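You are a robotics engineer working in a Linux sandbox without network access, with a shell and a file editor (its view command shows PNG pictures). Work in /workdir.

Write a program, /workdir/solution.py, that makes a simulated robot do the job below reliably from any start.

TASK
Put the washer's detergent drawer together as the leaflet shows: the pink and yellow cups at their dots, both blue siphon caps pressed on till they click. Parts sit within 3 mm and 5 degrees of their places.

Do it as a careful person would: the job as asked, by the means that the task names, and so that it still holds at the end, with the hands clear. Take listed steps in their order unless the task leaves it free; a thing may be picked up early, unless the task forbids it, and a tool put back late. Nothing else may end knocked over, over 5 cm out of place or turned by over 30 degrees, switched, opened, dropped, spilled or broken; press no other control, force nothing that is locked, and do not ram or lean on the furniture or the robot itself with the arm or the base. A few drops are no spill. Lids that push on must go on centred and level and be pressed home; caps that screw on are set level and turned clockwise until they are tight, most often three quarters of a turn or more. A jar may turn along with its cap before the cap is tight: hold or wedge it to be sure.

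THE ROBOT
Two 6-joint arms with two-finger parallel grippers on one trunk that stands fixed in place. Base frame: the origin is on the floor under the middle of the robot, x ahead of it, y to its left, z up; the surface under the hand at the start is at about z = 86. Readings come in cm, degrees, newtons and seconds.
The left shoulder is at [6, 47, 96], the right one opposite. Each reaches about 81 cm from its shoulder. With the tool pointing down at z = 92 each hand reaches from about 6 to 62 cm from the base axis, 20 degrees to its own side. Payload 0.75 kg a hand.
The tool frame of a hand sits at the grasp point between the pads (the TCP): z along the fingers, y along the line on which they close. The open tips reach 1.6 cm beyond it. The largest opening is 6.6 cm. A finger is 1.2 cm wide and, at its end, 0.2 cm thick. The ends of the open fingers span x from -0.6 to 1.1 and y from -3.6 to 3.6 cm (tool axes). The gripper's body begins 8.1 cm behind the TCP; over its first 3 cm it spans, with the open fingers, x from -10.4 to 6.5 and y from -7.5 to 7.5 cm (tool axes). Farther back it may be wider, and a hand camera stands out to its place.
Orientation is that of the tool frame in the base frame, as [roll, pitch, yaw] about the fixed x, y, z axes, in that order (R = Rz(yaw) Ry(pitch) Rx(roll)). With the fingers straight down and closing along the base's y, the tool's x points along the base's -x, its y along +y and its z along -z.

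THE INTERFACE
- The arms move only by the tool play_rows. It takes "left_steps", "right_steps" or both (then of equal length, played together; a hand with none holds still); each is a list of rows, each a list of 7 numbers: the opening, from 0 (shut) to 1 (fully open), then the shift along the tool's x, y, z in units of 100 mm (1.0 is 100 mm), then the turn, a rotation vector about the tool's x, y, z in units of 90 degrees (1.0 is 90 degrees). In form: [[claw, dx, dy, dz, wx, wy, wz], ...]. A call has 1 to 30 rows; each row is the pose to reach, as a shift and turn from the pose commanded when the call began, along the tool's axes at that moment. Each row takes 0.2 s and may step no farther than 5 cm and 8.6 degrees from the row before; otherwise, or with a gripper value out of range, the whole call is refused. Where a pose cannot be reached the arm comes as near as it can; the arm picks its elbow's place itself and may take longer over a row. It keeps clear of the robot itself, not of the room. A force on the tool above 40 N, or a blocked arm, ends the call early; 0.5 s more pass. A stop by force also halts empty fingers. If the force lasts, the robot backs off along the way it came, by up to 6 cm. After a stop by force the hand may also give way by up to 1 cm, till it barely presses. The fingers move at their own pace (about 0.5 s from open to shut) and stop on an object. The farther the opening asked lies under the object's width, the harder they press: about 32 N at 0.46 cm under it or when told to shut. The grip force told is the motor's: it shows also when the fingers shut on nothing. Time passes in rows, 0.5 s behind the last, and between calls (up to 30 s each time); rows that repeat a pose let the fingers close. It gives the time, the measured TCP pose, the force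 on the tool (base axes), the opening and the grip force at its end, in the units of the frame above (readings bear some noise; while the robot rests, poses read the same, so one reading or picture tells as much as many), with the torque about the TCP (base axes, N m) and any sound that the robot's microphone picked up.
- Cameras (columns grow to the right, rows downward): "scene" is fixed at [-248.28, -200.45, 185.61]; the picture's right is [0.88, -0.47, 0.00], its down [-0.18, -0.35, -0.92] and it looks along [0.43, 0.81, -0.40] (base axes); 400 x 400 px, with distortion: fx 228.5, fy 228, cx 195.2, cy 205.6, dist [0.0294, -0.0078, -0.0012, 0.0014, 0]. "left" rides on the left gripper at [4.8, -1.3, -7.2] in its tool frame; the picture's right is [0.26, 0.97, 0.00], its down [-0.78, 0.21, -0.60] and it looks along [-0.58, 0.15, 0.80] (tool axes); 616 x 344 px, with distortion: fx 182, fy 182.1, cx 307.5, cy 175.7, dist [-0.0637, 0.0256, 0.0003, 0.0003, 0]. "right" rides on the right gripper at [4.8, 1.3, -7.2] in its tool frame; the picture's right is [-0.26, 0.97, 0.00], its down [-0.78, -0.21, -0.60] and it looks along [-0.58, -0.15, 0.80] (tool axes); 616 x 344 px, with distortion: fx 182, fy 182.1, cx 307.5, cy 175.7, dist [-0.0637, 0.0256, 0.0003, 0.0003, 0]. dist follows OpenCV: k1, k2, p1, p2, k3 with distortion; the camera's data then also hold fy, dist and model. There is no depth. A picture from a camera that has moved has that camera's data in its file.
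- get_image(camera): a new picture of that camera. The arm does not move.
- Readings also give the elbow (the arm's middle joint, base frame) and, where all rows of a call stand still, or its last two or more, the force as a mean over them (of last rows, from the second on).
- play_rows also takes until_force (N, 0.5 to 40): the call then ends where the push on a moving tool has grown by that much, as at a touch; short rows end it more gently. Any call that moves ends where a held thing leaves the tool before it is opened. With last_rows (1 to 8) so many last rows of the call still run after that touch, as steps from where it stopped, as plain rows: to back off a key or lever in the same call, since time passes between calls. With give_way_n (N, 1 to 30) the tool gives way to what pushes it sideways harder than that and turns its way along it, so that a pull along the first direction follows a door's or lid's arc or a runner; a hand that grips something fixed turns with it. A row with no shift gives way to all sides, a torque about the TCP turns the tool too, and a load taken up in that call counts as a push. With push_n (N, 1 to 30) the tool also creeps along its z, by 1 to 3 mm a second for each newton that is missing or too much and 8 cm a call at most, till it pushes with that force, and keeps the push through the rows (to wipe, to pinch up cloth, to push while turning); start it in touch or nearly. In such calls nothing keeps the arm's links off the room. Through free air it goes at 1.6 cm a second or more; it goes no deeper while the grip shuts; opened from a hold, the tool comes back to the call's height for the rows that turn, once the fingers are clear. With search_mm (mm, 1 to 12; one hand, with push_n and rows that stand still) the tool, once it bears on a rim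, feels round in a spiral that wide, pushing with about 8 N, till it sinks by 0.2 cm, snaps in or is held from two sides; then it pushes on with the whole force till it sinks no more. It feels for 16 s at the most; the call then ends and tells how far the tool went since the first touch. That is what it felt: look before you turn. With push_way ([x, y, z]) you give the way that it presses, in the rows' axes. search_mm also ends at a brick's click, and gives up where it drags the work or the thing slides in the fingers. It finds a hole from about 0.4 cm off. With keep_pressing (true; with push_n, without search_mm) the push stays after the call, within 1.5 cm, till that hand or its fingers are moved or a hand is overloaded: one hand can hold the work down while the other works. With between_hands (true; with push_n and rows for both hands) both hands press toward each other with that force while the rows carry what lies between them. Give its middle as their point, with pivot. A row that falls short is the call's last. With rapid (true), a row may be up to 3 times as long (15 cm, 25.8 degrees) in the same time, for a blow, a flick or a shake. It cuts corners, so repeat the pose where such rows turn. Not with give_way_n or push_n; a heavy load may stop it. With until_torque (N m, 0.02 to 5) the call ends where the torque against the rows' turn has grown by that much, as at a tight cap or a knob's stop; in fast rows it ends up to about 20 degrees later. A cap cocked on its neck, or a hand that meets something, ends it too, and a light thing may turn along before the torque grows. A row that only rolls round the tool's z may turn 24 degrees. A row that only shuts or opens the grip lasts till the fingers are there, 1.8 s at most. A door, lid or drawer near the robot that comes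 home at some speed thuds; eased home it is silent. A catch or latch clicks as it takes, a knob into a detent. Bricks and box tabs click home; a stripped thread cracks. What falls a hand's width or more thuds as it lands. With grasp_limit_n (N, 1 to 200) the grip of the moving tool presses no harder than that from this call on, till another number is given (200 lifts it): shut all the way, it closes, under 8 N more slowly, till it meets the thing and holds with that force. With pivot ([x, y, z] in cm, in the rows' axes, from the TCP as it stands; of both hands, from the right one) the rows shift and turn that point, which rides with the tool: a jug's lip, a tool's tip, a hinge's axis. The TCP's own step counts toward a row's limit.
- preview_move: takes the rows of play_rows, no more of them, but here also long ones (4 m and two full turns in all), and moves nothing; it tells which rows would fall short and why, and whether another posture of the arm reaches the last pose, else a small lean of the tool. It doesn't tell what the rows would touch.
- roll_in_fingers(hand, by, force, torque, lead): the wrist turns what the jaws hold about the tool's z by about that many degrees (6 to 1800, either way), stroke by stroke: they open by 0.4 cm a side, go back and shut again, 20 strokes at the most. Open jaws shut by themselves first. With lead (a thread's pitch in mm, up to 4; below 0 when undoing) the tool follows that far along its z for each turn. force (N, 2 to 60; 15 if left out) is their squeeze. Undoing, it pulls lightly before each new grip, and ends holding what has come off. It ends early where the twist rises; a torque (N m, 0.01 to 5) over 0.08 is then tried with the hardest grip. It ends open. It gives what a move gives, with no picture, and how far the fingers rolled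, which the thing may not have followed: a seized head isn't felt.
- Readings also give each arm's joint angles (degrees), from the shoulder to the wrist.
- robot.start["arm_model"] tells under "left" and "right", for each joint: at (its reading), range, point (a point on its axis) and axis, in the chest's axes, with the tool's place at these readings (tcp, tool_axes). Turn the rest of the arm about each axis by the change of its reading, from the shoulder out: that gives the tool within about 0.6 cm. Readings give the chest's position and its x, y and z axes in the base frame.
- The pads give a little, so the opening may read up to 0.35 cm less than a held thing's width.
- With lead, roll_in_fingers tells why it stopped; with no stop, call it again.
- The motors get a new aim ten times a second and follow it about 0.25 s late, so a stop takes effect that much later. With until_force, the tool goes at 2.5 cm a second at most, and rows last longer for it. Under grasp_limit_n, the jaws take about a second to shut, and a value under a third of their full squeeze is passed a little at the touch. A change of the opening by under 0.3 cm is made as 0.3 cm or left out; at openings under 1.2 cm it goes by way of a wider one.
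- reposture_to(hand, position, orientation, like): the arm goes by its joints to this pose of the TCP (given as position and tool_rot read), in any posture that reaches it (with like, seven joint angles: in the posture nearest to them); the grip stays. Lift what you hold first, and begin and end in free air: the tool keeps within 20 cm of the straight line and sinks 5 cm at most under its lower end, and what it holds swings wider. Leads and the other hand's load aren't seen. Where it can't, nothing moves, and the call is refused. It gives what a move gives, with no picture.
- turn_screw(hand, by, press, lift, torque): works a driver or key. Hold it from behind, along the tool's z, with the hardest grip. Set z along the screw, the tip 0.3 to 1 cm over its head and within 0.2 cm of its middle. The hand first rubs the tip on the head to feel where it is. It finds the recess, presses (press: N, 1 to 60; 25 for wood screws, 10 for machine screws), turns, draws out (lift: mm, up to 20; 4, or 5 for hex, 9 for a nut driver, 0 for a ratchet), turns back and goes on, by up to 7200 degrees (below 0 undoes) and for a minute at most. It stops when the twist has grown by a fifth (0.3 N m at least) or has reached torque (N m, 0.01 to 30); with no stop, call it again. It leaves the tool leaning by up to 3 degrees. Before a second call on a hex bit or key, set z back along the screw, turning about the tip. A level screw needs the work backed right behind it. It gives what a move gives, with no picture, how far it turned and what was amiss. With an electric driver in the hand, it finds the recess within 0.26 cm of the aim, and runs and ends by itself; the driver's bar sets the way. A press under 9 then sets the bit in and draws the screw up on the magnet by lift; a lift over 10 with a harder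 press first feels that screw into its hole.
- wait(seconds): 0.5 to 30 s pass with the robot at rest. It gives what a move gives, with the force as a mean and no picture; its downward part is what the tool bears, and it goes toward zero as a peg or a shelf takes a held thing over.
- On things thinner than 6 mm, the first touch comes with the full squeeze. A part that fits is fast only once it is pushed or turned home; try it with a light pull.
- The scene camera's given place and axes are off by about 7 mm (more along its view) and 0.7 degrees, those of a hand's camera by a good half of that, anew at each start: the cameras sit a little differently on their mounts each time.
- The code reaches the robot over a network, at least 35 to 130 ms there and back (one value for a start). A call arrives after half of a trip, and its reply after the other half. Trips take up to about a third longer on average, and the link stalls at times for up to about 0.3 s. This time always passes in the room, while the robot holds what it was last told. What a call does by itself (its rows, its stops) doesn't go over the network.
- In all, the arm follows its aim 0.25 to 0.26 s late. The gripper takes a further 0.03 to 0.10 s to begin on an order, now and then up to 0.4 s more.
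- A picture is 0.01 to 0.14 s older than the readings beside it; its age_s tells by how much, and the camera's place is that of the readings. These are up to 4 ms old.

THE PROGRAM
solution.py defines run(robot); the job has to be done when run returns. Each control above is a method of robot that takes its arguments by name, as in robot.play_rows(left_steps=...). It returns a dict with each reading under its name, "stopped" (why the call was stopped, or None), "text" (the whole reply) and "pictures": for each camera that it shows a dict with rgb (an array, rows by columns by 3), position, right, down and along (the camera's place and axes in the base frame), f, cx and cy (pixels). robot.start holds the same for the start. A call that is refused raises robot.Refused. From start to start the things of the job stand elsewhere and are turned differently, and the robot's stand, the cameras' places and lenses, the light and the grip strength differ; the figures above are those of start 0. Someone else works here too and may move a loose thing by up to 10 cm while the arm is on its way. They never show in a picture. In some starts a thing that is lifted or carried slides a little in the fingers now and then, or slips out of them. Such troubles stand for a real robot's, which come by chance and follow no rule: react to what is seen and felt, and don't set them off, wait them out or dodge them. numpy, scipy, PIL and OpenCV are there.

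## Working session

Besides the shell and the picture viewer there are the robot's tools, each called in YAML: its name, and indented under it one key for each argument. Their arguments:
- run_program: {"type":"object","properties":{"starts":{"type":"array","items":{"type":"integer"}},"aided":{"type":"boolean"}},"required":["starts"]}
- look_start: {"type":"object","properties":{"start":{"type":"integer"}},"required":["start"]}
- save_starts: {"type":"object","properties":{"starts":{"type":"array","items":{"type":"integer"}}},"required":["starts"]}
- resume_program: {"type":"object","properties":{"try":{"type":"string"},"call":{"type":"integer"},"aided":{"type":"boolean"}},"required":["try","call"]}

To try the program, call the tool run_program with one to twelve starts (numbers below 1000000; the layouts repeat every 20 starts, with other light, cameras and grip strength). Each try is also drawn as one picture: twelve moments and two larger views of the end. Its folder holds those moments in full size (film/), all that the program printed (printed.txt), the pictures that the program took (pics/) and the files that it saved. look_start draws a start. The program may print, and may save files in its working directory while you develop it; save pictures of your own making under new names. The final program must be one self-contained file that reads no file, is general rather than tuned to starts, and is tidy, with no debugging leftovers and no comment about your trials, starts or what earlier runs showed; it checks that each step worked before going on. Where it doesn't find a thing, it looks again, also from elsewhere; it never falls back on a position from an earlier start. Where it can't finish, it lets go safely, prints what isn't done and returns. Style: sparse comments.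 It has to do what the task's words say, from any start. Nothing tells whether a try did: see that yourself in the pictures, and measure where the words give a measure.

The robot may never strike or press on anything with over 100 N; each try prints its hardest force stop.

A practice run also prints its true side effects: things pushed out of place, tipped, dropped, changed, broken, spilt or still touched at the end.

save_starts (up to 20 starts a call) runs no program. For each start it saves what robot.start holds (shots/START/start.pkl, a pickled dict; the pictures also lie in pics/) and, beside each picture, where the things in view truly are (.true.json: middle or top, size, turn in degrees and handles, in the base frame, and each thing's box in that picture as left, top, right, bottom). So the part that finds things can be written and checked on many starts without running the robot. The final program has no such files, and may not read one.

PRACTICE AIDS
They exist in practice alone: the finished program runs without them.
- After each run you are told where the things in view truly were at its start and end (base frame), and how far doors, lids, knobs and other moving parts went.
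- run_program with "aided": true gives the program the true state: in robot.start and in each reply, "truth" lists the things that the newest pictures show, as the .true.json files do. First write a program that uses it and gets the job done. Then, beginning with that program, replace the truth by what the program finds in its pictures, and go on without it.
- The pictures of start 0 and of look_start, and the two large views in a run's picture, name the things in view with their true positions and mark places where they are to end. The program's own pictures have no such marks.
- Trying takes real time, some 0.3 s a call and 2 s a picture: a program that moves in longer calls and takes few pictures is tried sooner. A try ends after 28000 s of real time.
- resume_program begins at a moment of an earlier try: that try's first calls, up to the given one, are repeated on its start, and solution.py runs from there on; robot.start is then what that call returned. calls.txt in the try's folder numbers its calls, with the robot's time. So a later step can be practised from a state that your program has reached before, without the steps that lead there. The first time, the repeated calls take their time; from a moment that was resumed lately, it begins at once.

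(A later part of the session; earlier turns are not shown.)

View /workdir/dev/m0.png

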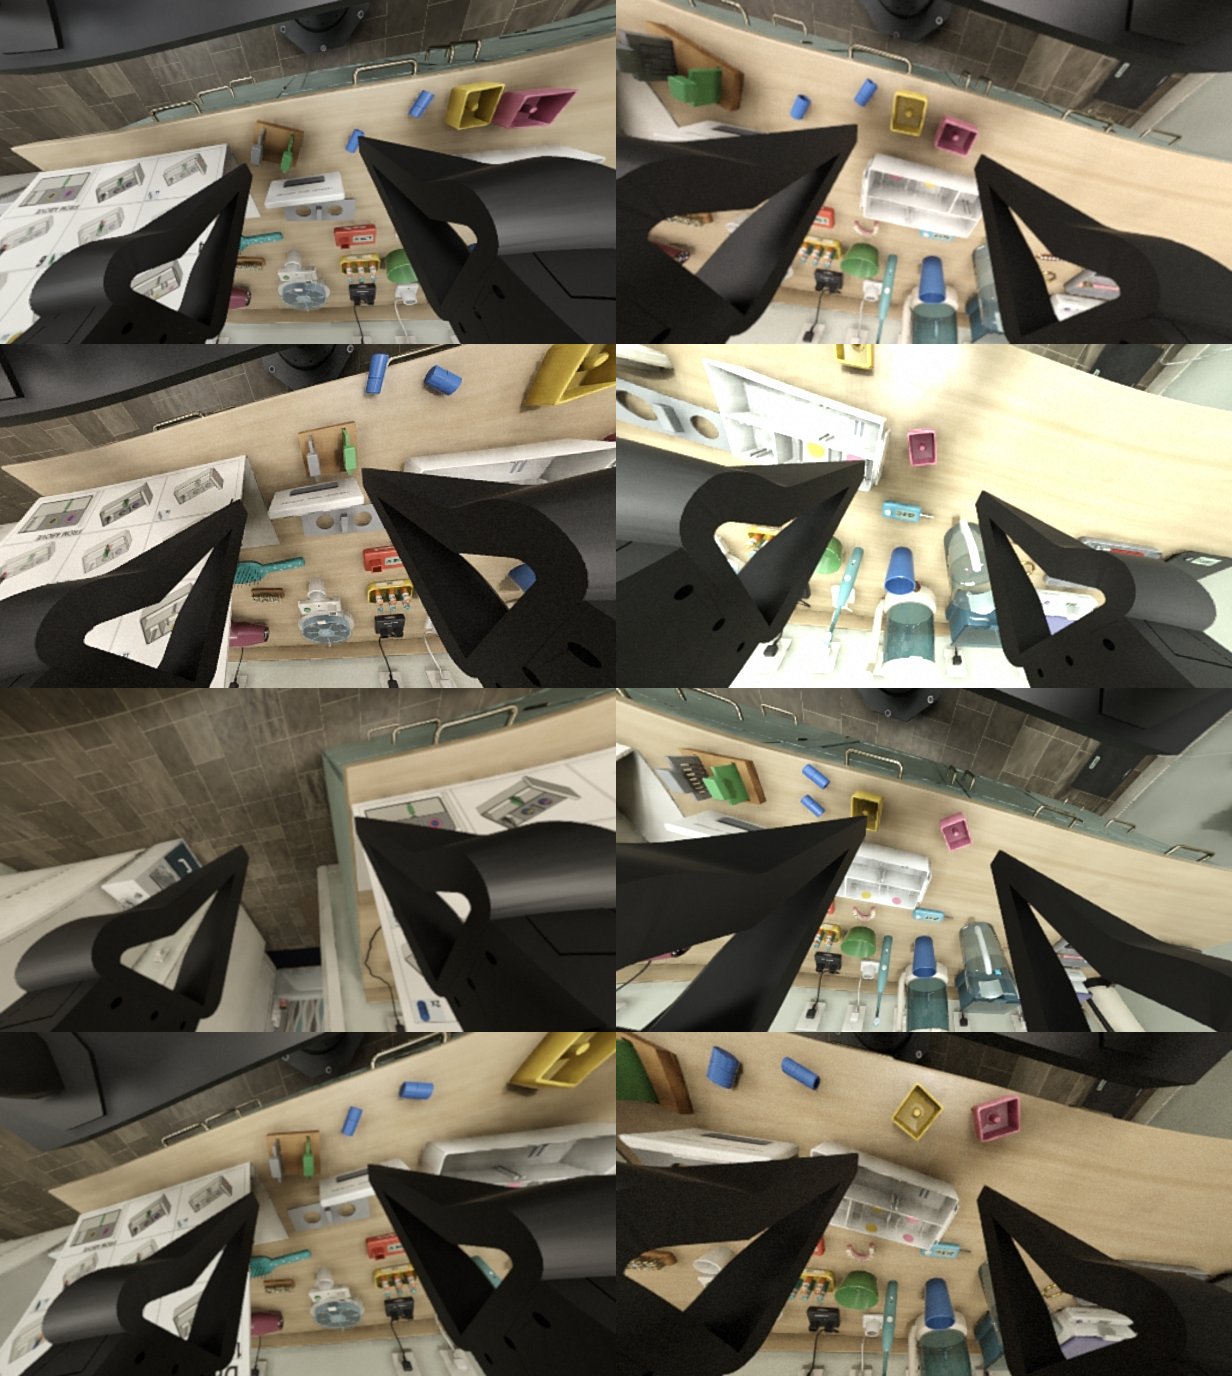

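look_start:
  start: 1

```text
time_s: 0.0
left_position: [37.34, 38.47, 113.18]
left_tool_rot: [179.6, -1.1, 179.9]
left_wrist_force: [0.3, -0.5, -0.5]
left_wrist_torque: [-0.05, 0.0, 0.02]
left_width: 6.59
left_grip_force: 0.1
left_joint angles: [15.3, -4.4, 0.0, 81.3, -0.1, 104.3, 15.1]
left_elbow: [9.52, 46.0, 126.41]
right_position: [28.77, -1.75, 107.82]
right_tool_rot: [-178.8, -0.6, -179.5]
right_wrist_force: [0.1, 0.8, 0.2]
right_wrist_torque: [-0.03, 0.0, -0.03]
right_width: 6.59
right_grip_force: 0.0
right_joint angles: [63.3, 40.6, 0.0, 24.0, 0.1, 116.8, 62.8]
right_elbow: [16.81, -25.49, 114.91]
chest position: [-0.02, -0.01, 95.99]
chest axes: [[1.0, -0.0002, 0.0], [0.0002, 1.0, 0.0], [0.0, 0.0, 1.0]]
pictures: runs/002_start1/pics/000_scene.png, runs/002_start1/pics/000_right.png, runs/002_start1/pics/000_left.png
```

```bash
cd /workdir; python3 -c "
import pickle
for s in range(20):
    d=pickle.load(open(f'shots/{s}/start.pkl','rb'))
    print(s,d['left_position'],d['left_tool_rot'],d['left_joint angles'],'|',d['right_position'],d['right_tool_rot'],d['right_joint angles'],d['chest position'], d['pictures']['left']['f'],d['pictures']['left']['dist'][:2])
"; ls -R pics | head
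```

```text
0 [30.08, 18.74, 108.18] [179.1, -0.8, 179.8] [49.5, 3.2, 0.0, 81.9, 0.0, 96.1, 49.3] | [28.25, -6.08, 108.04] [-179.0, -0.6, -179.6] [61.4, 24.5, 0.0, 51.7, 0.1, 105.0, 61.0] [0.02, 0.02, 96.0] 182.0 [-0.0637  0.0256]
1 [37.34, 38.47, 113.18] [179.6, -1.1, 179.9] [15.3, -4.4, 0.0, 81.3, -0.1, 104.3, 15.1] | [28.77, -1.75, 107.82] [-178.8, -0.6, -179.5] [63.3, 40.6, 0.0, 24.0, 0.1, 116.8, 62.8] [-0.02, -0.01, 95.99] 182.0 [-0.0637  0.0256]
2 [30.33, 18.34, 112.45] [179.1, -0.7, 179.9] [49.7, 5.5, 0.0, 70.7, 0.0, 104.9, 49.5] | [33.87, -70.27, 106.93] [179.0, -1.3, 179.8] [-39.8, 1.8, 0.0, 86.1, -0.1, 93.7, -39.7] [0.01, -0.01, 95.99] 182.0 [-0.0637  0.0256]
3 [30.41, 18.15, 108.05] [179.1, -0.8, 179.8] [49.8, 4.6, 0.0, 80.5, 0.0, 96.2, 49.6] | [27.04, -10.17, 107.93] [-178.9, -0.7, -179.8] [60.2, 14.3, 0.0, 67.4, 0.1, 99.6, 60.0] [-0.0, -0.01, 96.01] 182.0 [-0.0637  0.0256]
4 [31.33, 16.56, 108.01] [179.1, -0.8, 179.8] [50.2, 8.3, 0.0, 75.7, 0.0, 97.3, 50.0] | [26.86, -10.64, 107.95] [-178.9, -0.6, -179.7] [60.1, 13.1, 0.0, 69.1, 0.0, 99.0, 59.8] [-0.0, 0.0, 95.98] 182.0 [-0.0637  0.0256]
5 [26.1, 12.79, 108.01] [178.9, -0.6, 179.9] [59.6, 8.4, 0.0, 75.5, 0.0, 97.4, 59.4] | [27.85, -7.44, 107.97] [-179.0, -0.6, -179.7] [61.1, 20.9, 0.0, 57.5, 0.1, 102.8, 60.7] [0.0, 0.02, 95.99] 182.0 [-0.0637  0.0256]
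6 [28.19, 6.63, 107.92] [178.9, -0.6, 179.8] [61.2, 23.1, 0.0, 54.2, 0.1, 104.1, 60.9] | [26.28, -12.1, 108.0] [-178.9, -0.6, -179.8] [59.8, 9.9, 0.0, 73.6, 0.1, 97.8, 59.6] [-0.0, 0.0, 95.99] 182.0 [-0.0637  0.0256]
7 [27.06, 10.38, 108.06] [178.9, -0.7, 179.8] [60.1, 14.0, 0.0, 67.7, 0.1, 99.7, 59.8] | [26.6, -11.41, 108.11] [-178.9, -0.6, -179.7] [59.9, 11.5, 0.0, 71.1, 0.1, 98.7, 59.6] [0.0, 0.01, 95.99] 182.0 [-0.0637  0.0256]
8 [26.04, 12.83, 108.01] [179.0, -0.6, 179.8] [59.6, 8.2, 0.0, 75.8, 0.0, 97.2, 59.4] | [31.3, -16.41, 108.07] [-179.3, -0.8, -179.8] [50.3, 8.3, 0.0, 75.5, 0.2, 97.2, 50.1] [-0.01, -0.01, 96.02] 182.0 [-0.0637  0.0256]
9 [31.34, 16.44, 108.03] [179.2, -0.8, 179.8] [50.3, 8.4, 0.0, 75.4, 0.1, 97.3, 50.1] | [31.14, -16.77, 108.01] [-179.1, -0.8, -179.8] [50.2, 7.6, 0.0, 76.5, 0.1, 97.1, 50.0] [0.0, -0.02, 96.01] 182.0 [-0.0637  0.0256]
10 [31.13, 16.83, 107.99] [179.0, -0.8, 179.9] [50.2, 7.6, 0.0, 76.7, 0.0, 97.0, 50.0] | [26.38, -11.86, 112.09] [-179.0, -0.6, -179.7] [59.9, 12.1, 0.0, 62.4, 0.0, 106.7, 59.5] [-0.01, 0.01, 95.98] 182.0 [-0.0637  0.0256]
11 [37.93, 26.87, 108.03] [179.4, -1.0, 179.8] [32.2, 4.4, 0.0, 80.7, 0.1, 96.1, 32.0] | [28.68, -2.59, 107.87] [-178.9, -0.7, -179.6] [62.9, 36.0, 0.0, 32.4, 0.1, 112.9, 62.5] [0.01, -0.0, 96.0] 182.0 [-0.0637  0.0256]
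12 [26.74, 11.28, 107.98] [178.9, -0.6, 179.8] [59.9, 11.8, 0.0, 70.9, 0.0, 98.6, 59.7] | [27.42, -9.03, 107.95] [-179.0, -0.6, -179.7] [60.5, 16.9, 0.0, 63.5, 0.1, 100.8, 60.2] [-0.0, -0.01, 95.99] 182.0 [-0.0637  0.0256]
13 [26.95, 10.74, 107.94] [178.9, -0.6, 179.9] [60.0, 13.1, 0.0, 69.2, 0.0, 99.0, 59.8] | [30.57, -17.78, 108.09] [-179.2, -0.7, -179.9] [49.9, 5.3, 0.0, 79.5, 0.1, 96.4, 49.7] [-0.0, -0.0, 96.01] 182.0 [-0.0637  0.0256]
14 [27.22, 9.88, 111.72] [178.9, -0.7, 179.8] [60.2, 17.1, 0.0, 55.9, 0.1, 108.3, 60.0] | [31.05, -16.93, 108.07] [-179.2, -0.8, -179.7] [50.1, 7.3, 0.0, 76.9, 0.1, 96.9, 49.9] [0.0, 0.0, 96.02] 182.0 [-0.0637  0.0256]
15 [26.14, 12.53, 111.84] [179.0, -0.7, 179.8] [59.7, 10.4, 0.0, 65.4, 0.1, 105.5, 59.5] | [26.85, -10.72, 107.99] [-179.0, -0.6, -179.8] [60.1, 13.0, 0.0, 69.2, 0.0, 99.0, 59.9] [0.0, -0.0, 95.99] 182.0 [-0.0637  0.0256]
16 [35.17, 22.67, 108.05] [179.3, -0.9, 179.9] [39.8, 5.0, 0.0, 80.0, 0.1, 96.3, 39.7] | [26.4, -11.82, 108.01] [-179.0, -0.6, -179.8] [59.9, 10.5, 0.0, 72.7, 0.1, 98.0, 59.6] [-0.02, -0.01, 96.01] 182.0 [-0.0637  0.0256]
17 [26.36, 12.13, 112.84] [179.0, -0.6, 179.8] [59.8, 12.0, 0.0, 61.1, 0.0, 108.0, 59.5] | [27.35, -9.32, 107.94] [-178.9, -0.7, -179.7] [60.4, 16.4, 0.0, 64.4, 0.1, 100.5, 60.1] [-0.01, 0.01, 96.0] 182.0 [-0.0637  0.0256]
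18 [28.63, 20.85, 112.95] [179.2, -0.8, 179.8] [49.1, -0.3, 0.0, 77.1, 0.1, 104.4, 48.9] | [28.59, -3.61, 107.84] [-178.8, -0.7, -179.6] [62.5, 32.1, 0.0, 39.4, 0.1, 110.0, 62.0] [-0.01, 0.0, 96.01] 182.0 [-0.0637  0.0256]
19 [35.13, 22.8, 108.05] [179.2, -0.9, 179.9] [39.7, 4.6, 0.0, 80.4, 0.0, 96.2, 39.6] | [27.66, -8.26, 107.93] [-178.9, -0.6, -179.6] [60.8, 18.8, 0.0, 60.8, 0.0, 101.7, 60.4] [0.01, 0.02, 96.0] 182.0 [-0.0637  0.0256]
pics:
```

View /workdir/dev/m1.png

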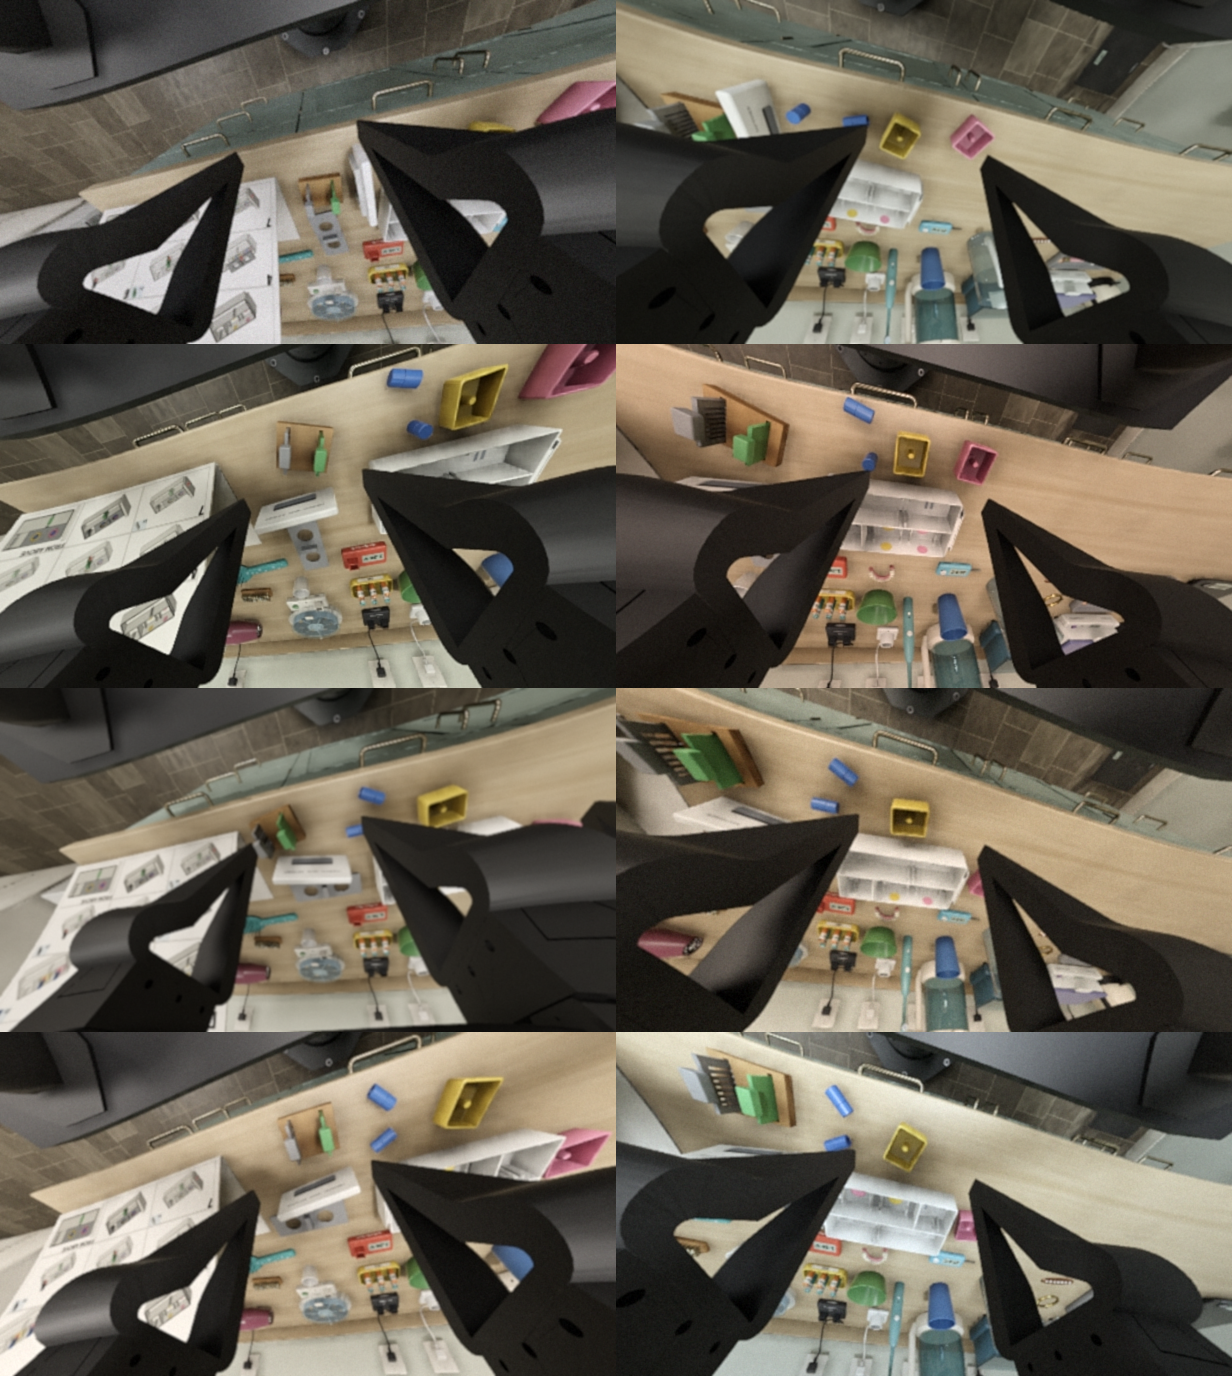

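```bash
cd /workdir; cat > dev/base.py <<'EOF'
import numpy as np, cv2, pickle
from scipy.spatial.transform import Rotation as Rot

def unit(v):
    v=np.asarray(v,float); return v/np.linalg.norm(v)
def rpy(a): return Rot.from_euler('xyz',a,degrees=True).as_matrix()
def rotv(v): return Rot.from_rotvec(np.radians(np.asarray(v,float))).as_matrix()
DOWN=np.diag([-1.,1.,-1.])
class Arm:
    def __init__(s,robot,side):
        s.robot=robot; s.side=side; s.read(robot.start)
        s.cp=s.p.copy(); s.cR=s.R.copy(); s.claw=min(1,robot.start[side+'_width']/6.6)
    def read(s,r):
        s.r=r; s.p=np.array(r[s.side+'_position'],float); s.R=rpy(r[s.side+'_tool_rot'])
    def rows(s,p,R,claw=None,step=3.0,turn=7.0):
        claw=s.claw if claw is None else claw
        d=s.cR.T@(np.asarray(p,float)-s.cp); w=Rot.from_matrix(s.cR.T@R).as_rotvec(degrees=True)
        n=int(max(1,np.ceil(np.linalg.norm(d)/step),np.ceil(np.linalg.norm(w)/turn)))
        return [[claw,*(d*k/n/10),*(w*k/n/90)] for k in range(1,n+1)]
    def go(s,p,R,claw=None,step=3.0,turn=7.0,**kw):
        while True:
            rows=s.rows(p,R,claw,step,turn); last=len(rows)<=30; rows=[[float(x) for x in r] for r in rows[:30]]
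            r=s.robot.play_rows(**{s.side+'_steps':rows},**kw)
            s.cp=s.cp+s.cR@np.array(rows[-1][1:4])*10; s.cR=s.cR@rotv(np.array(rows[-1][4:])*90); s.claw=rows[-1][0]
            s.read(r)
            if last or r['stopped']: return r
EOF
cat > dev/e1.py <<'EOF'
def run(robot):
    L=Arm(robot,'left'); R=Arm(robot,'right')
    log=[]
    def snap(a,name):
        r=robot.get_image(camera=a.side); log.append((name,r))
        print(name, r['text'][:600] if len(log)==1 else '', a.p, a.r[a.side+'_tool_rot'], a.r['stopped'])
    r=R.go([24,-25,115],DOWN); print(r['text'], r.keys(), r['pictures'].keys())
    for y in (-33,-43,-53):
        for (x,z,pit) in ((34,110,-15),(27,100,-15)):
            try:
                R.go([x,y,z],rotv([0,pit,0])@DOWN); snap(R,f'leaf{y}_{z}')
            except robot.Refused as e: print(e)
        R.go([27,y,110],rotv([0,-15,0])@DOWN)
    pickle.dump(log,open('log.pkl','wb'))
EOF
cat dev/base.py dev/e1.py > solution.py
```

```text
(no output)
```

run_program:
  starts: [0]
  aided: true

```text
start 0: the program ran to its end; ended at 17 s after 16 calls; force stops 0; side effects: none; picture: runs/003_start0/film.png
truly, at the start (base frame, cm): detergent drawer shell middle [48.5, 22.6, 88.6], turned 88.0 degrees; softener cup middle [34.9, 24.5, 87.7], turned 176.0 degrees; bleach cup middle [33.2, 16.6, 87.7], turned -88.0 degrees; liquid gate middle [36.2, -11.6, 89.4], turned -114.0 degrees; strainer plate middle [34.4, -15.8, 89.4], turned -114.0 degrees; cup cover middle [52.3, -8.6, 87.2], turned -95.0 degrees; front panel middle [44.2, -10.3, 89.5], turned 2.0 degrees; siphon cap middle [32.1, 9.7, 86.9], turned -28.0 degrees; siphon cap middle [36.7, -0.5, 86.9], turned -27.0 degrees; drying block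 middle [35.3, -13.7, 86.8], turned -114.0 degrees; bath thermometer middle [60.0, 30.6, 86.8], turned -90.0 degrees; battery tester middle [62.0, -1.0, 87.9], turned -90.0 degrees; denture middle [63.8, 12.2, 86.7], turned -75.0 degrees; detergent drawer leaflet middle [43.4, -43.7, 99.3], turned -90.0 degrees; top middle right bench drawer middle [49.0, 8.4, 71.1], slid to 0.0 (shut 0.0, open 36.8); brush head middle [73.8, 20.0, 107.5], turned to -0.0 degrees (shut 0.0, open 360.0)
truly, at the end (base frame, cm): detergent drawer shell middle [48.5, 22.6, 88.6], turned 88.0 degrees; softener cup middle [34.9, 24.5, 87.7], turned 176.0 degrees; bleach cup middle [33.2, 16.6, 87.7], turned -88.0 degrees; liquid gate middle [36.2, -11.6, 89.4], turned -114.0 degrees; strainer plate middle [34.4, -15.8, 89.4], turned -114.0 degrees; cup cover middle [52.3, -8.6, 87.2], turned -95.0 degrees; front panel middle [44.2, -10.3, 89.5], turned 2.0 degrees; siphon cap middle [32.1, 9.7, 86.9], turned -28.0 degrees; siphon cap middle [36.7, -0.5, 86.9], turned -27.0 degrees; detergent drawer leaflet middle [43.4, -43.7, 99.3], turned -90.0 degrees; bath thermometer middle [60.0, 30.6, 86.8], turned -90.0 degrees; drying block middle [35.3, -13.7, 86.8], turned -114.0 degrees; denture middle [63.8, 12.2, 86.7], turned -75.0 degrees; top middle right bench drawer middle [49.0, 8.4, 71.1], slid to 0.0 (shut 0.0, open 36.8); battery tester middle [62.0, -1.0, 87.9], turned -90.0 degrees; brush head middle [73.8, 20.0, 107.5], turned to -0.0 degrees (shut 0.0, open 360.0)
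truly, parts that move: top middle right bench drawer slides from 0 (shut) to 368 (open) mm: 0 at the start, 0 to 0 on the way, 0 at the end; brush head turns from 0 (shut) to 360 (open) degrees: -0 at the start, -0 to -0 on the way, -0 at the end; top right bench drawer slides from 0 (shut) to 368 (open) mm: 0 at the start, 0 to 0 on the way, 0 at the end; thermometer button slides from 0 (shut) to 4 (open) mm: -0 at the start, -0 to -0 on the way, -0 at the end
time_s: 2.0
left_position: [30.07, 18.75, 108.18]
left_tool_rot: [179.1, -0.8, 179.8]
left_wrist_force: [-0.1, 0.2, 0.4]
left_wrist_torque: [0.0, -0.03, 0.0]
left_width: 6.6
left_grip_force: 0.1
left_joint angles: [49.5, 3.2, 0.0, 81.9, 0.0, 96.1, 49.3]
left_elbow: [10.98, 41.2, 125.59]
right_position: [23.97, -24.84, 114.95]
right_tool_rot: [179.6, 0.1, 179.9]
right_wrist_force: [0.7, 1.3, 1.3]
right_wrist_torque: [0.02, -0.02, -0.04]
right_width: 6.6
right_grip_force: 0.0
right_joint angles: [50.8, -12.0, 0.0, 85.8, 0.2, 105.8, 50.9]
right_elbow: [5.68, -47.29, 126.59]
right joints allow a turn about the tool's z of: [120.0, -220.0]
chest position: [0.02, 0.02, 96.0]
chest axes: [[1.0, 0.0, 0.0], [0.0, 1.0, 0.0], [0.0, 0.0, 1.0]] dict_keys(['stopped', 'text', 'time_s', 'left_position', 'left_tool_rot', 'left_wrist_force', 'left_wrist_torque', 'left_width', 'left_grip_force', 'left_joint angles', 'left_elbow', 'right_position', 'right_tool_rot', 'right_wrist_force', 'right_wrist_torque', 'right_width', 'right_grip_force', 'right_joint angles', 'right_elbow', "right joints allow a turn about the tool's z of", 'chest position', 'chest axes', 'truth', 'pictures']) dict_keys([])
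leaf-33_110 taken [ 33.92 -32.92 109.84] [179.2, 14.5, 179.8] None
leaf-33_100  [ 27.12 -32.98 100.09] [179.2, 14.8, 179.6] None
leaf-43_110  [ 33.56 -43.1  109.39] [179.1, 14.4, 179.7] None
leaf-43_100  [ 27.   -43.04  99.84] [178.8, 14.9, 179.6] None
leaf-53_110  [ 33.56 -52.95 109.36] [178.5, 14.3, 179.6] None
leaf-53_100  [ 27.04 -52.93  99.72] [178.5, 14.8, 179.7] None
```

```bash
cd /workdir; ls -R runs/003_start0; cat runs/003_start0/calls.txt | cut -c1-200; python3 -c "
import cv2,glob,numpy as np
fs=sorted(glob.glob('runs/003_start0/pics/*right.png'))[-6:]
ims=[cv2.rotate(cv2.imread(f),cv2.ROTATE_180) for f in fs]
cv2.imwrite('dev/v.png',np.vstack([np.hstack(ims[i:i+2]) for i in (0,2,4)]))
"
```

```text
runs/003_start0:
calls.txt
film
film.png
log.pkl
pics
printed.txt
solution.py

runs/003_start0/film:
00_0s.png
01_0s.png
02_5s.png
03_5s.png
04_5s.png
05_10s.png
06_10s.png
07_17s.png
08_17s.png
09_17s.png
10_17s.png
11_17s.png

runs/003_start0/pics:
000_left.json
000_left.png
000_right.json
000_right.png
000_scene.json
000_scene.png
003_right.json
003_right.png
006_right.json
006_right.png
009_right.json
009_right.png
011_right.json
011_right.png
015_right.json
015_right.png
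017_right.json
017_right.png
1 2.0 s play_rows
2 3.6 s play_rows
3 3.7 s get_image
4 5.3 s play_rows
5 5.4 s get_image
6 6.8 s play_rows
7 8.5 s play_rows
8 8.6 s get_image
9 10.3 s play_rows
10 10.4 s get_image
11 11.8 s play_rows
12 13.4 s play_rows
13 13.5 s get_image
14 15.1 s play_rows
15 15.2 s get_image
16 16.6 s play_rows
```

View /workdir/dev/v.png

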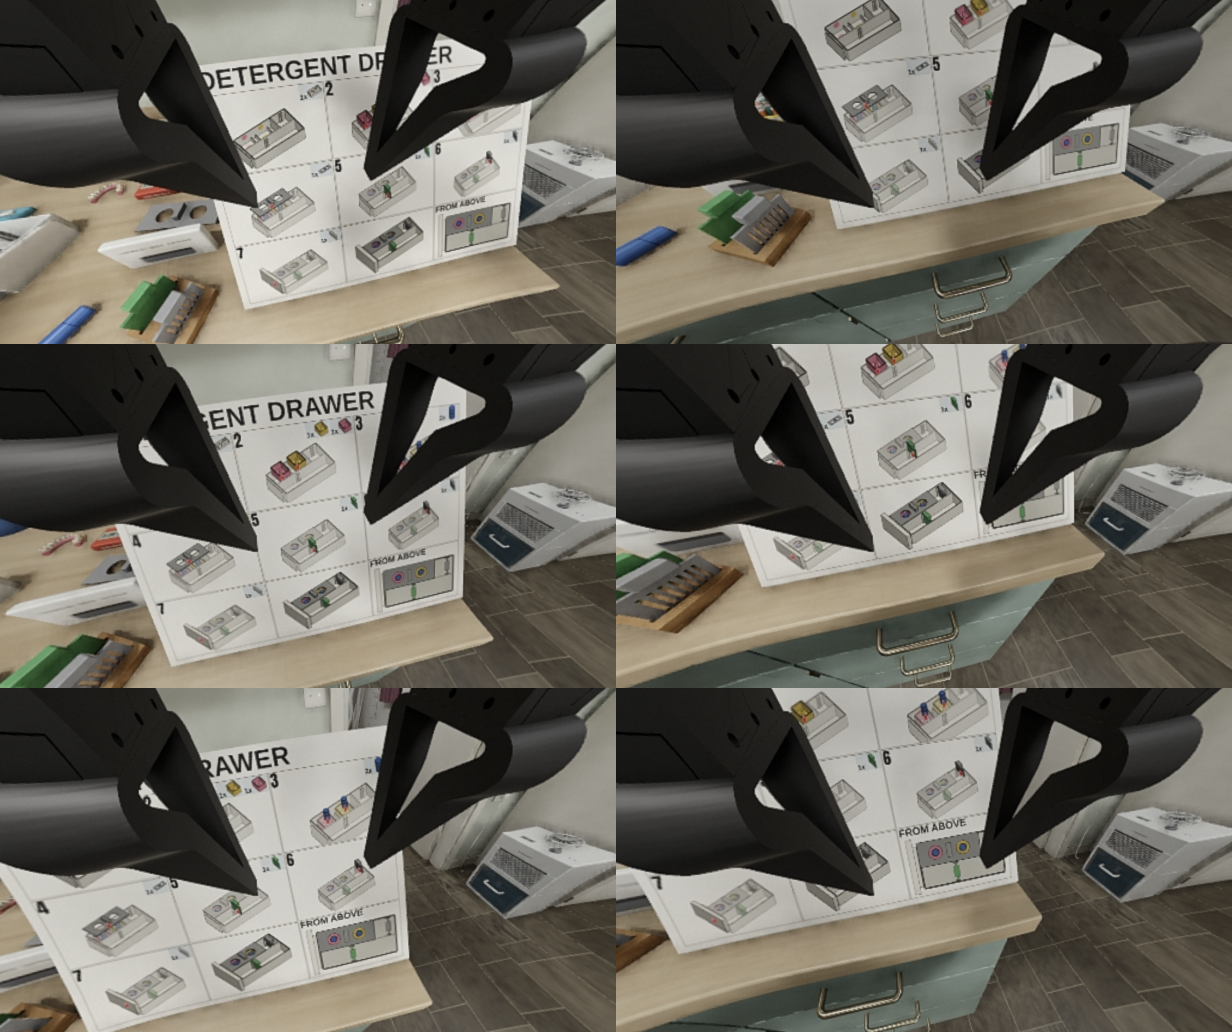

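View /workdir/runs/003_start0/film.png

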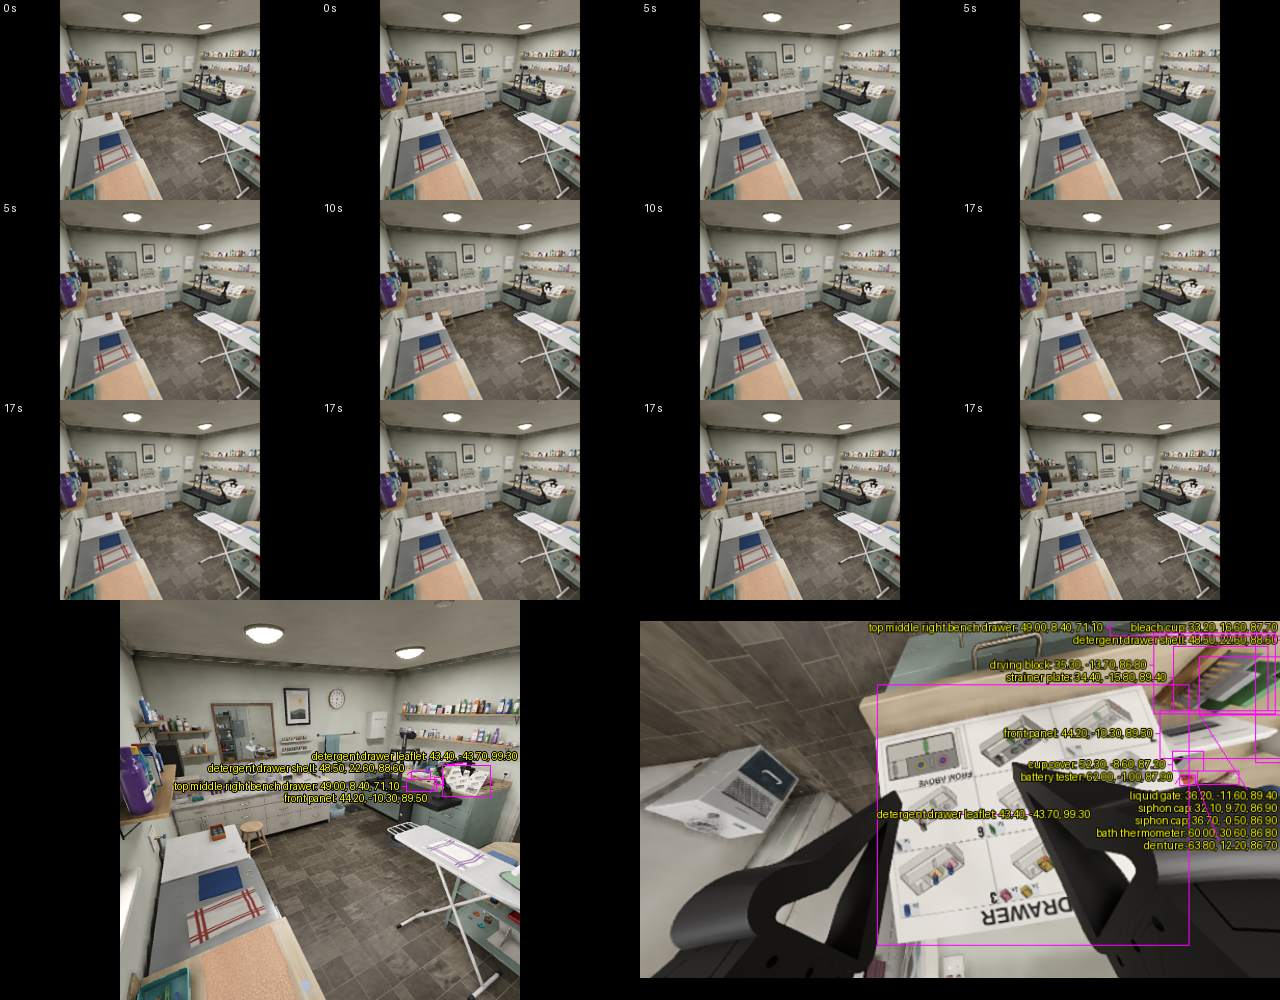

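```bash
cd /workdir; cat >> dev/base.py <<'EOF'

class Kin:
    def __init__(s,m,chest=(0,0,96)):
        s.idx=[0,1,3,4,5,6]
        s.at=np.array(m['at'])[s.idx]; s.rng=np.array(m['range'])[s.idx]
        s.pt=np.array(m['point'])[s.idx]+chest; s.ax=np.array([unit(a) for a in np.array(m['axis'])[s.idx]])
        s.tcp=np.array(m['tcp'])+chest; s.R0=np.array(m['tool_axes']).T
    def fk(s,q):
        R=np.eye(3); t=np.zeros(3); ax=[]; pt=[]
        for i in range(6):
            ax.append(R@s.ax[i]); pt.append(R@s.pt[i]+t)
            Q=rotv(s.ax[i]*(q[i]-s.at[i])); t=t+R@(s.pt[i]-Q@s.pt[i]); R=R@Q
        return R@s.tcp+t,R@s.R0,np.array(ax),np.array(pt)
    def ik(s,p,R,q0):
        q=np.array(q0,float)
        for it in range(60):
            P,Q,ax,pt=s.fk(q)
            e=np.r_[p-P,Rot.from_matrix(R@Q.T).as_rotvec()*20]
            if np.linalg.norm(e)<0.01: break
            J=np.vstack([np.cross(ax,P-pt).T,ax.T*20])
            dq=np.degrees(J.T@np.linalg.solve(J@J.T+0.5*np.eye(6),e))
            q=np.clip(q+dq*min(1,20/np.abs(dq).max()),s.rng[:,0],s.rng[:,1])
        return q,np.linalg.norm(e)
EOF
cat > dev/e1.py <<'EOF'
def run(robot):
    L=Arm(robot,'left'); R=Arm(robot,'right')
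    log=[]
    def snap(a,name):
        r=robot.get_image(camera=a.side); log.append((name,r,a.r))
        print(name, a.p, a.r[a.side+'_tool_rot'], a.r['right_joint angles'],a.r['stopped'])
    r=R.go([24,-25,115],DOWN)
    n=unit([-0.81,0,0.59]); up=unit([0.59,0,0.81]); c0=np.array([43.0,-43.7,99.3])
    for row,h in enumerate((8.5,-1.0,-10.5)):
        for col,y in enumerate((13.7,0,-13.7)[::1 if row%2==0 else -1]):
            c=c0+up*h+[0,y,0]
            Rt=rotv([0,-25 if row==0 else -20,0])@DOWN
            cam=c+n*10.0+up*2.5+[0,1.5,0]
            p=cam-Rt@np.array([4.8,1.3,-7.2])
            try:
                R.go(p,Rt,claw=1); snap(R,f'leaf{row}_{col}')
            except robot.Refused as e: print(e)
    R.go([24,-25,112],DOWN)
    pickle.dump(log,open('log.pkl','wb'))
EOF
cat dev/base.py dev/e1.py > solution.py
```

```text
(no output)
```

run_program:
  starts: [0]
  aided: true

```text
start 0: the program ran to its end; ended at 22 s after 20 calls; force stops 0; side effects: none; picture: runs/004_start0/film.png
truly, at the start (base frame, cm): detergent drawer shell middle [48.5, 22.6, 88.6], turned 88.0 degrees; softener cup middle [34.9, 24.5, 87.7], turned 176.0 degrees; bleach cup middle [33.2, 16.6, 87.7], turned -88.0 degrees; liquid gate middle [36.2, -11.6, 89.4], turned -114.0 degrees; strainer plate middle [34.4, -15.8, 89.4], turned -114.0 degrees; cup cover middle [52.3, -8.6, 87.2], turned -95.0 degrees; front panel middle [44.2, -10.3, 89.5], turned 2.0 degrees; siphon cap middle [32.1, 9.7, 86.9], turned -28.0 degrees; siphon cap middle [36.7, -0.5, 86.9], turned -27.0 degrees; drying block middle [35.3, -13.7, 86.8], turned -114.0 degrees; bath thermometer middle [60.0, 30.6, 86.8], turned -90.0 degrees; battery tester middle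 [62.0, -1.0, 87.9], turned -90.0 degrees; denture middle [63.8, 12.2, 86.7], turned -75.0 degrees; detergent drawer leaflet middle [43.4, -43.7, 99.3], turned -90.0 degrees; top middle right bench drawer middle [49.0, 8.4, 71.1], slid to 0.0 (shut 0.0, open 36.8); brush head middle [73.8, 20.0, 107.5], turned to -0.0 degrees (shut 0.0, open 360.0)
truly, at the end (base frame, cm): detergent drawer shell middle [48.5, 22.6, 88.6], turned 88.0 degrees; softener cup middle [34.9, 24.5, 87.7], turned 176.0 degrees; bleach cup middle [33.2, 16.6, 87.7], turned -88.0 degrees; liquid gate middle [36.2, -11.6, 89.4], turned -114.0 degrees; strainer plate middle [34.4, -15.8, 89.4], turned -114.0 degrees; cup cover middle [52.3, -8.6, 87.2], turned -95.0 degrees; front panel middle [44.2, -10.3, 89.5], turned 2.0 degrees; siphon cap middle [32.1, 9.7, 86.9], turned -28.0 degrees; siphon cap middle [36.7, -0.5, 86.9], turned -27.0 degrees; drying block middle [35.3, -13.7, 86.8], turned -114.0 degrees; detergent drawer leaflet middle [48.5, -49.1, 99.3], turned -95.0 degrees; bath thermometer middle [60.0, 30.6, 86.8], turned -90.0 degrees; denture middle [63.8, 12.2, 86.7], turned -75.0 degrees; top middle right bench drawer middle [49.0, 8.4, 71.1], slid to 0.0 (shut 0.0, open 36.8); battery tester middle [62.0, -1.0, 87.9], turned -90.0 degrees; brush head middle [73.8, 20.0, 107.5], turned to -0.0 degrees (shut 0.0, open 360.0)
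truly, parts that move: top middle right bench drawer slides from 0 (shut) to 368 (open) mm: 0 at the start, 0 to 0 on the way, 0 at the end; brush head turns from 0 (shut) to 360 (open) degrees: -0 at the start, -0 to -0 on the way, -0 at the end; thermometer button slides from 0 (shut) to 4 (open) mm: -0 at the start, -0 to -0 on the way, -0 at the end; top right bench drawer slides from 0 (shut) to 368 (open) mm: 0 at the start, 0 to 0 on the way, 0 at the end
leaf0_0 [ 48.29 -29.67 109.46] [179.1, 24.1, 179.8] [26.6, 4.4, 0.0, 81.4, -10.3, 72.4, 27.8] None
leaf0_1 [ 48.92 -43.24 109.06] [178.8, 24.3, 179.6] [5.6, -2.0, 0.0, 89.9, -1.4, 67.8, 5.9] None
leaf0_2 [ 48.55 -56.9  108.94] [178.2, 24.5, 179.4] [-16.9, -0.2, 0.0, 88.1, 9.0, 69.2, -18.3] None
leaf1_0 [ 42.95 -56.89 100.41] [178.1, 19.2, 179.7] [-19.1, -5.5, 0.0, 109.3, 9.1, 58.9, -22.6] None
leaf1_1 [ 42.66 -43.52 100.6 ] [178.7, 19.1, 179.8] [5.8, -9.1, 0.0, 112.7, -0.8, 57.3, 6.1] None
leaf1_2 [ 42.57 -30.03 101.03] [179.2, 19.4, 179.9] [29.1, -1.9, 0.0, 104.0, -9.9, 60.8, 32.6] None
leaf2_0 [ 37.26 -29.86  93.44] [179.5, 19.3, 179.8] [34.6, -4.7, 0.0, 122.7, -14.5, 46.6, 43.2] None
leaf2_1 [ 37.23 -43.26  93.32] [179.0, 19.4, 179.9] [7.9, -14.0, 0.0, 132.7, -2.4, 42.0, 9.3] None
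leaf2_2 [ 36.74 -56.63  92.89] [178.4, 19.5, 179.7] [-22.8, -11.1, 0.0, 130.8, 12.9, 43.5, -30.9] None
```

```bash
cd /workdir; python3 -c "
import cv2,glob,numpy as np
fs=sorted(glob.glob('runs/004_start0/pics/*right.png'))[-9:]
ims=[cv2.resize(cv2.rotate(cv2.imread(f),cv2.ROTATE_180)[60:,130:490],None,fx=1.5,fy=1.5,interpolation=cv2.INTER_CUBIC) for f in fs]
ims[3],ims[5]=ims[5],ims[3]
cv2.imwrite('dev/v.png',np.vstack([np.hstack(ims[i:i+3]) for i in (0,3,6)]))
"
```

```text
(no output)
```

View /workdir/dev/v.png

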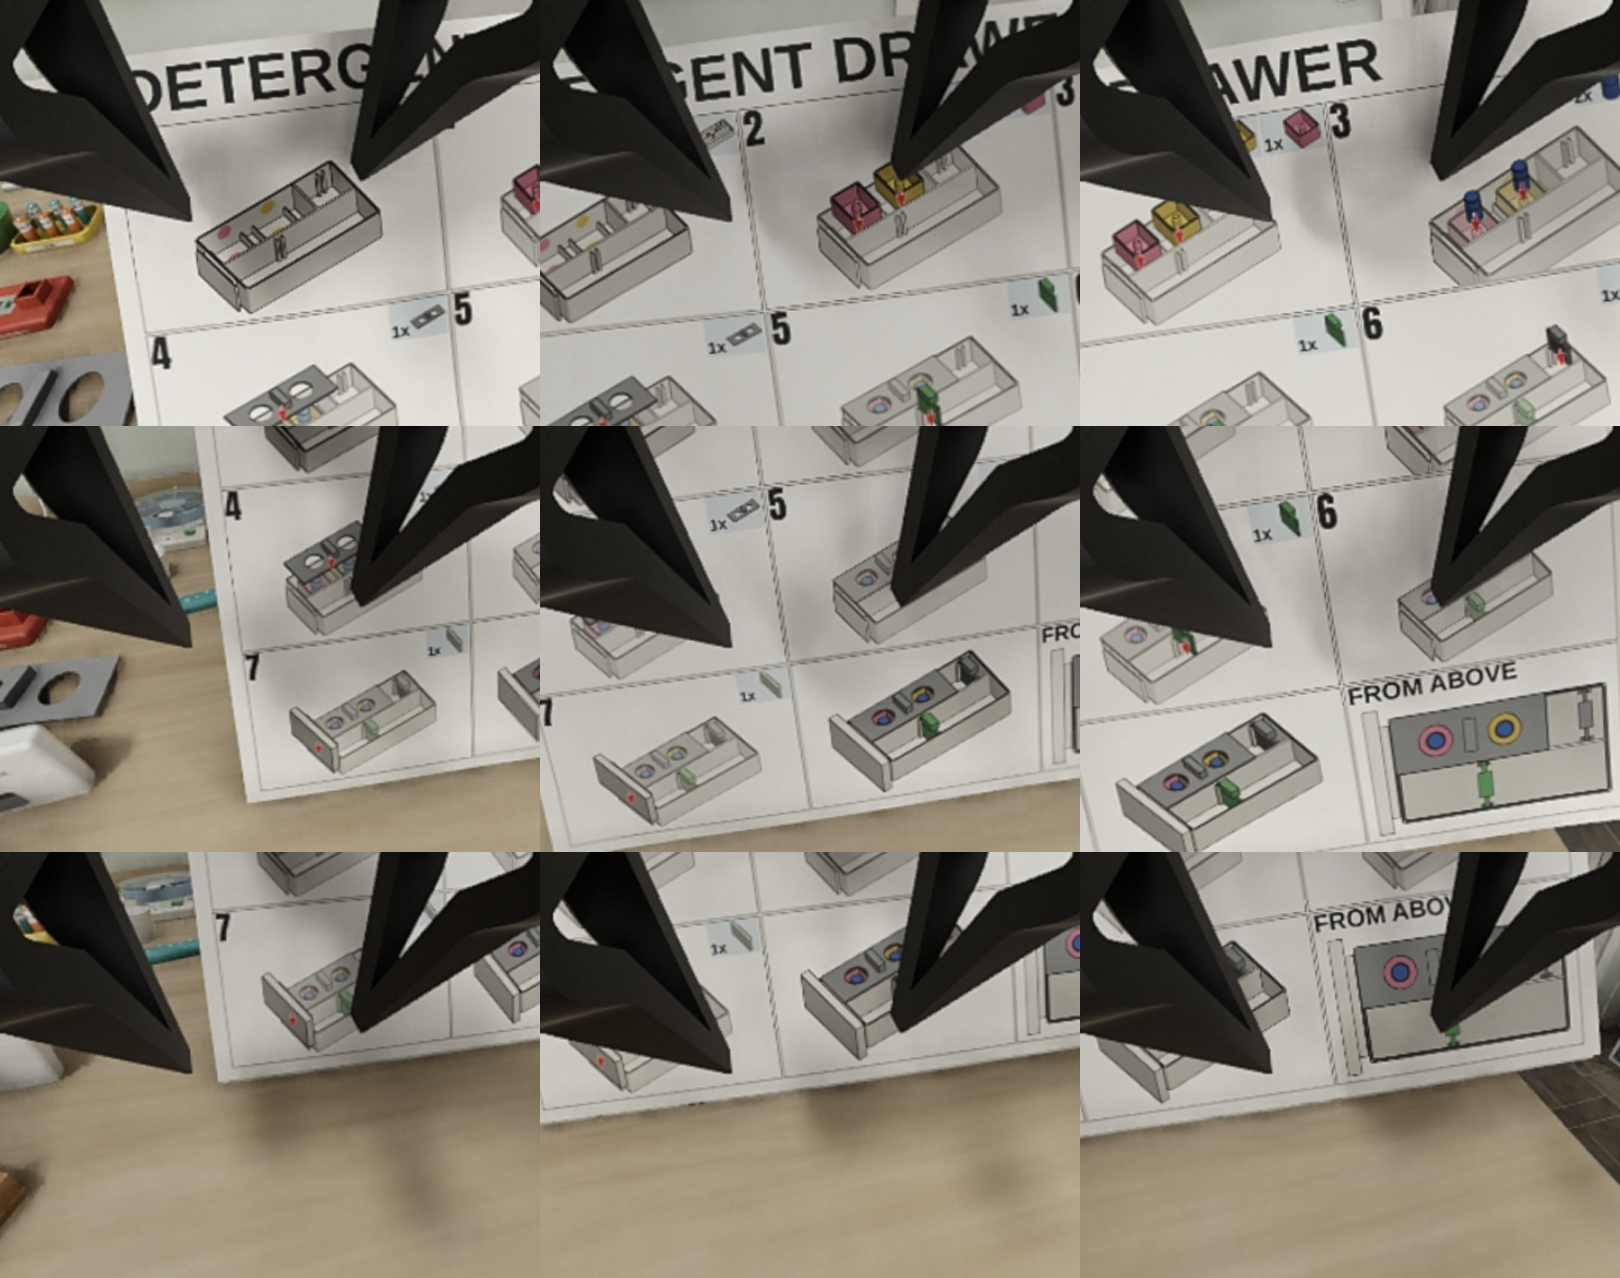

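```bash
cd /workdir; cat > dev/e1.py <<'EOF'
def run(robot):
    L=Arm(robot,'left'); R=Arm(robot,'right')
    log=[]
    T={}
    for t in robot.start['truth']['things'] if isinstance(robot.start['truth'],dict) else robot.start['truth']:
        T.setdefault(t['name'],t)
    def snap(a,name):
        r=robot.get_image(camera=a.side); log.append((name,r,a.r))
        print(name, a.p, a.r[a.side+'_tool_rot'], a.r[a.side+'_joint angles'],a.r['stopped'])
    def view(a,c,yaw,pit,z,name,back=0.0):
        sg=1 if a.side=='left' else -1
        Rt=rotv([0,0,yaw])@rotv([0,pit,0])@DOWN
        d=Rt@unit([-0.25,0.1*sg,1.0])
        off=Rt@np.array([4.8,-1.3*sg,-7.2])
        k=(c[2]-(z+off[2]))/d[2]
        p=np.array(c)-d*k-off
        try:
            a.go(p,Rt,claw=1); snap(a,name)
        except robot.Refused as e: print(e)
    R.go([24,-20,112],DOWN)
    sh=np.array(T['detergent drawer shell']['centre'])
    for dy in (-7,0,7):
        view(L,sh+[0,dy,0],0,12,97,f'sh{dy}')
    view(L,sh+[0,0,0],0,12,104,'shhi')
    view(L,sh+[0,11,0],-60,0,97,'shend1')
    view(L,sh+[0,11,0],-90,-15,96,'shend2')
    view(L,sh+[0,4,0],-90,10,98,'shend3')
    view(L,sh+[0,-4,0],-90,10,98,'shend4')
    view(L,sh+[0,0,0],0,-15,97,'shside')
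    view(L,sh+[0,5,0],70,0,97,'shback')
    view(L,sh+[0,-5,0],70,0,97,'shback2')
    view(L,T['softener cup']['centre'],0,12,94,'pink')
    view(L,T['bleach cup']['centre'],0,-20,93,'yellow')
    view(L,T['siphon cap']['centre'],-30,0,91,'cap')
    L.go([30,30,110],DOWN)
    b=np.array(T['drying block']['centre'])+[0,0,3]
    view(R,b,0,12,98,'blk')
    view(R,b,60,-15,97,'blk2')
    view(R,b,-60,-15,97,'blk3')
    b=np.array(T['front panel']['centre'])
    view(R,b,0,-15,98,'pan1')
    view(R,b+[2,0,2],0,15,98,'pan2')
    view(R,b+[5,0,2],0,25,98,'pan3')
    b=np.array(T['cup cover']['centre'])
    view(R,b,0,15,98,'cov1')
    view(R,b,80,0,98,'cov2')
    view(R,b+[-6,0,0],130,0,98,'cov3')
    R.go([24,-20,112],DOWN)
    pickle.dump(log,open('log.pkl','wb'))
EOF
cat dev/base.py dev/e1.py > solution.py
cat > dev/mont.py <<'EOF'
import sys,pickle,cv2,numpy as np
log=pickle.load(open(sys.argv[1]+'/log.pkl','rb'))
names=sys.argv[2].split(',')
sc=float(sys.argv[3]) if len(sys.argv)>3 else 1
crop=[int(x) for x in sys.argv[4].split(',')] if len(sys.argv)>4 else [0,0,616,344]
nc=int(sys.argv[5]) if len(sys.argv)>5 else 2
ims=[]
for n,r,_ in log:
    if n in names or names==['all']:
        im=list(r['pictures'].values())[0]['rgb'][crop[1]:crop[3],crop[0]:crop[2],::-1]
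        im=cv2.resize(im,None,fx=sc,fy=sc,interpolation=cv2.INTER_CUBIC)
        cv2.putText(im,n,(5,15),0,0.5,(0,0,255),1); ims.append(im)
while len(ims)%nc: ims.append(ims[0]*0)
cv2.imwrite('dev/v.png',np.vstack([np.hstack(ims[i:i+nc]) for i in range(0,len(ims),nc)]))
EOF
```

```text
(no output)
```

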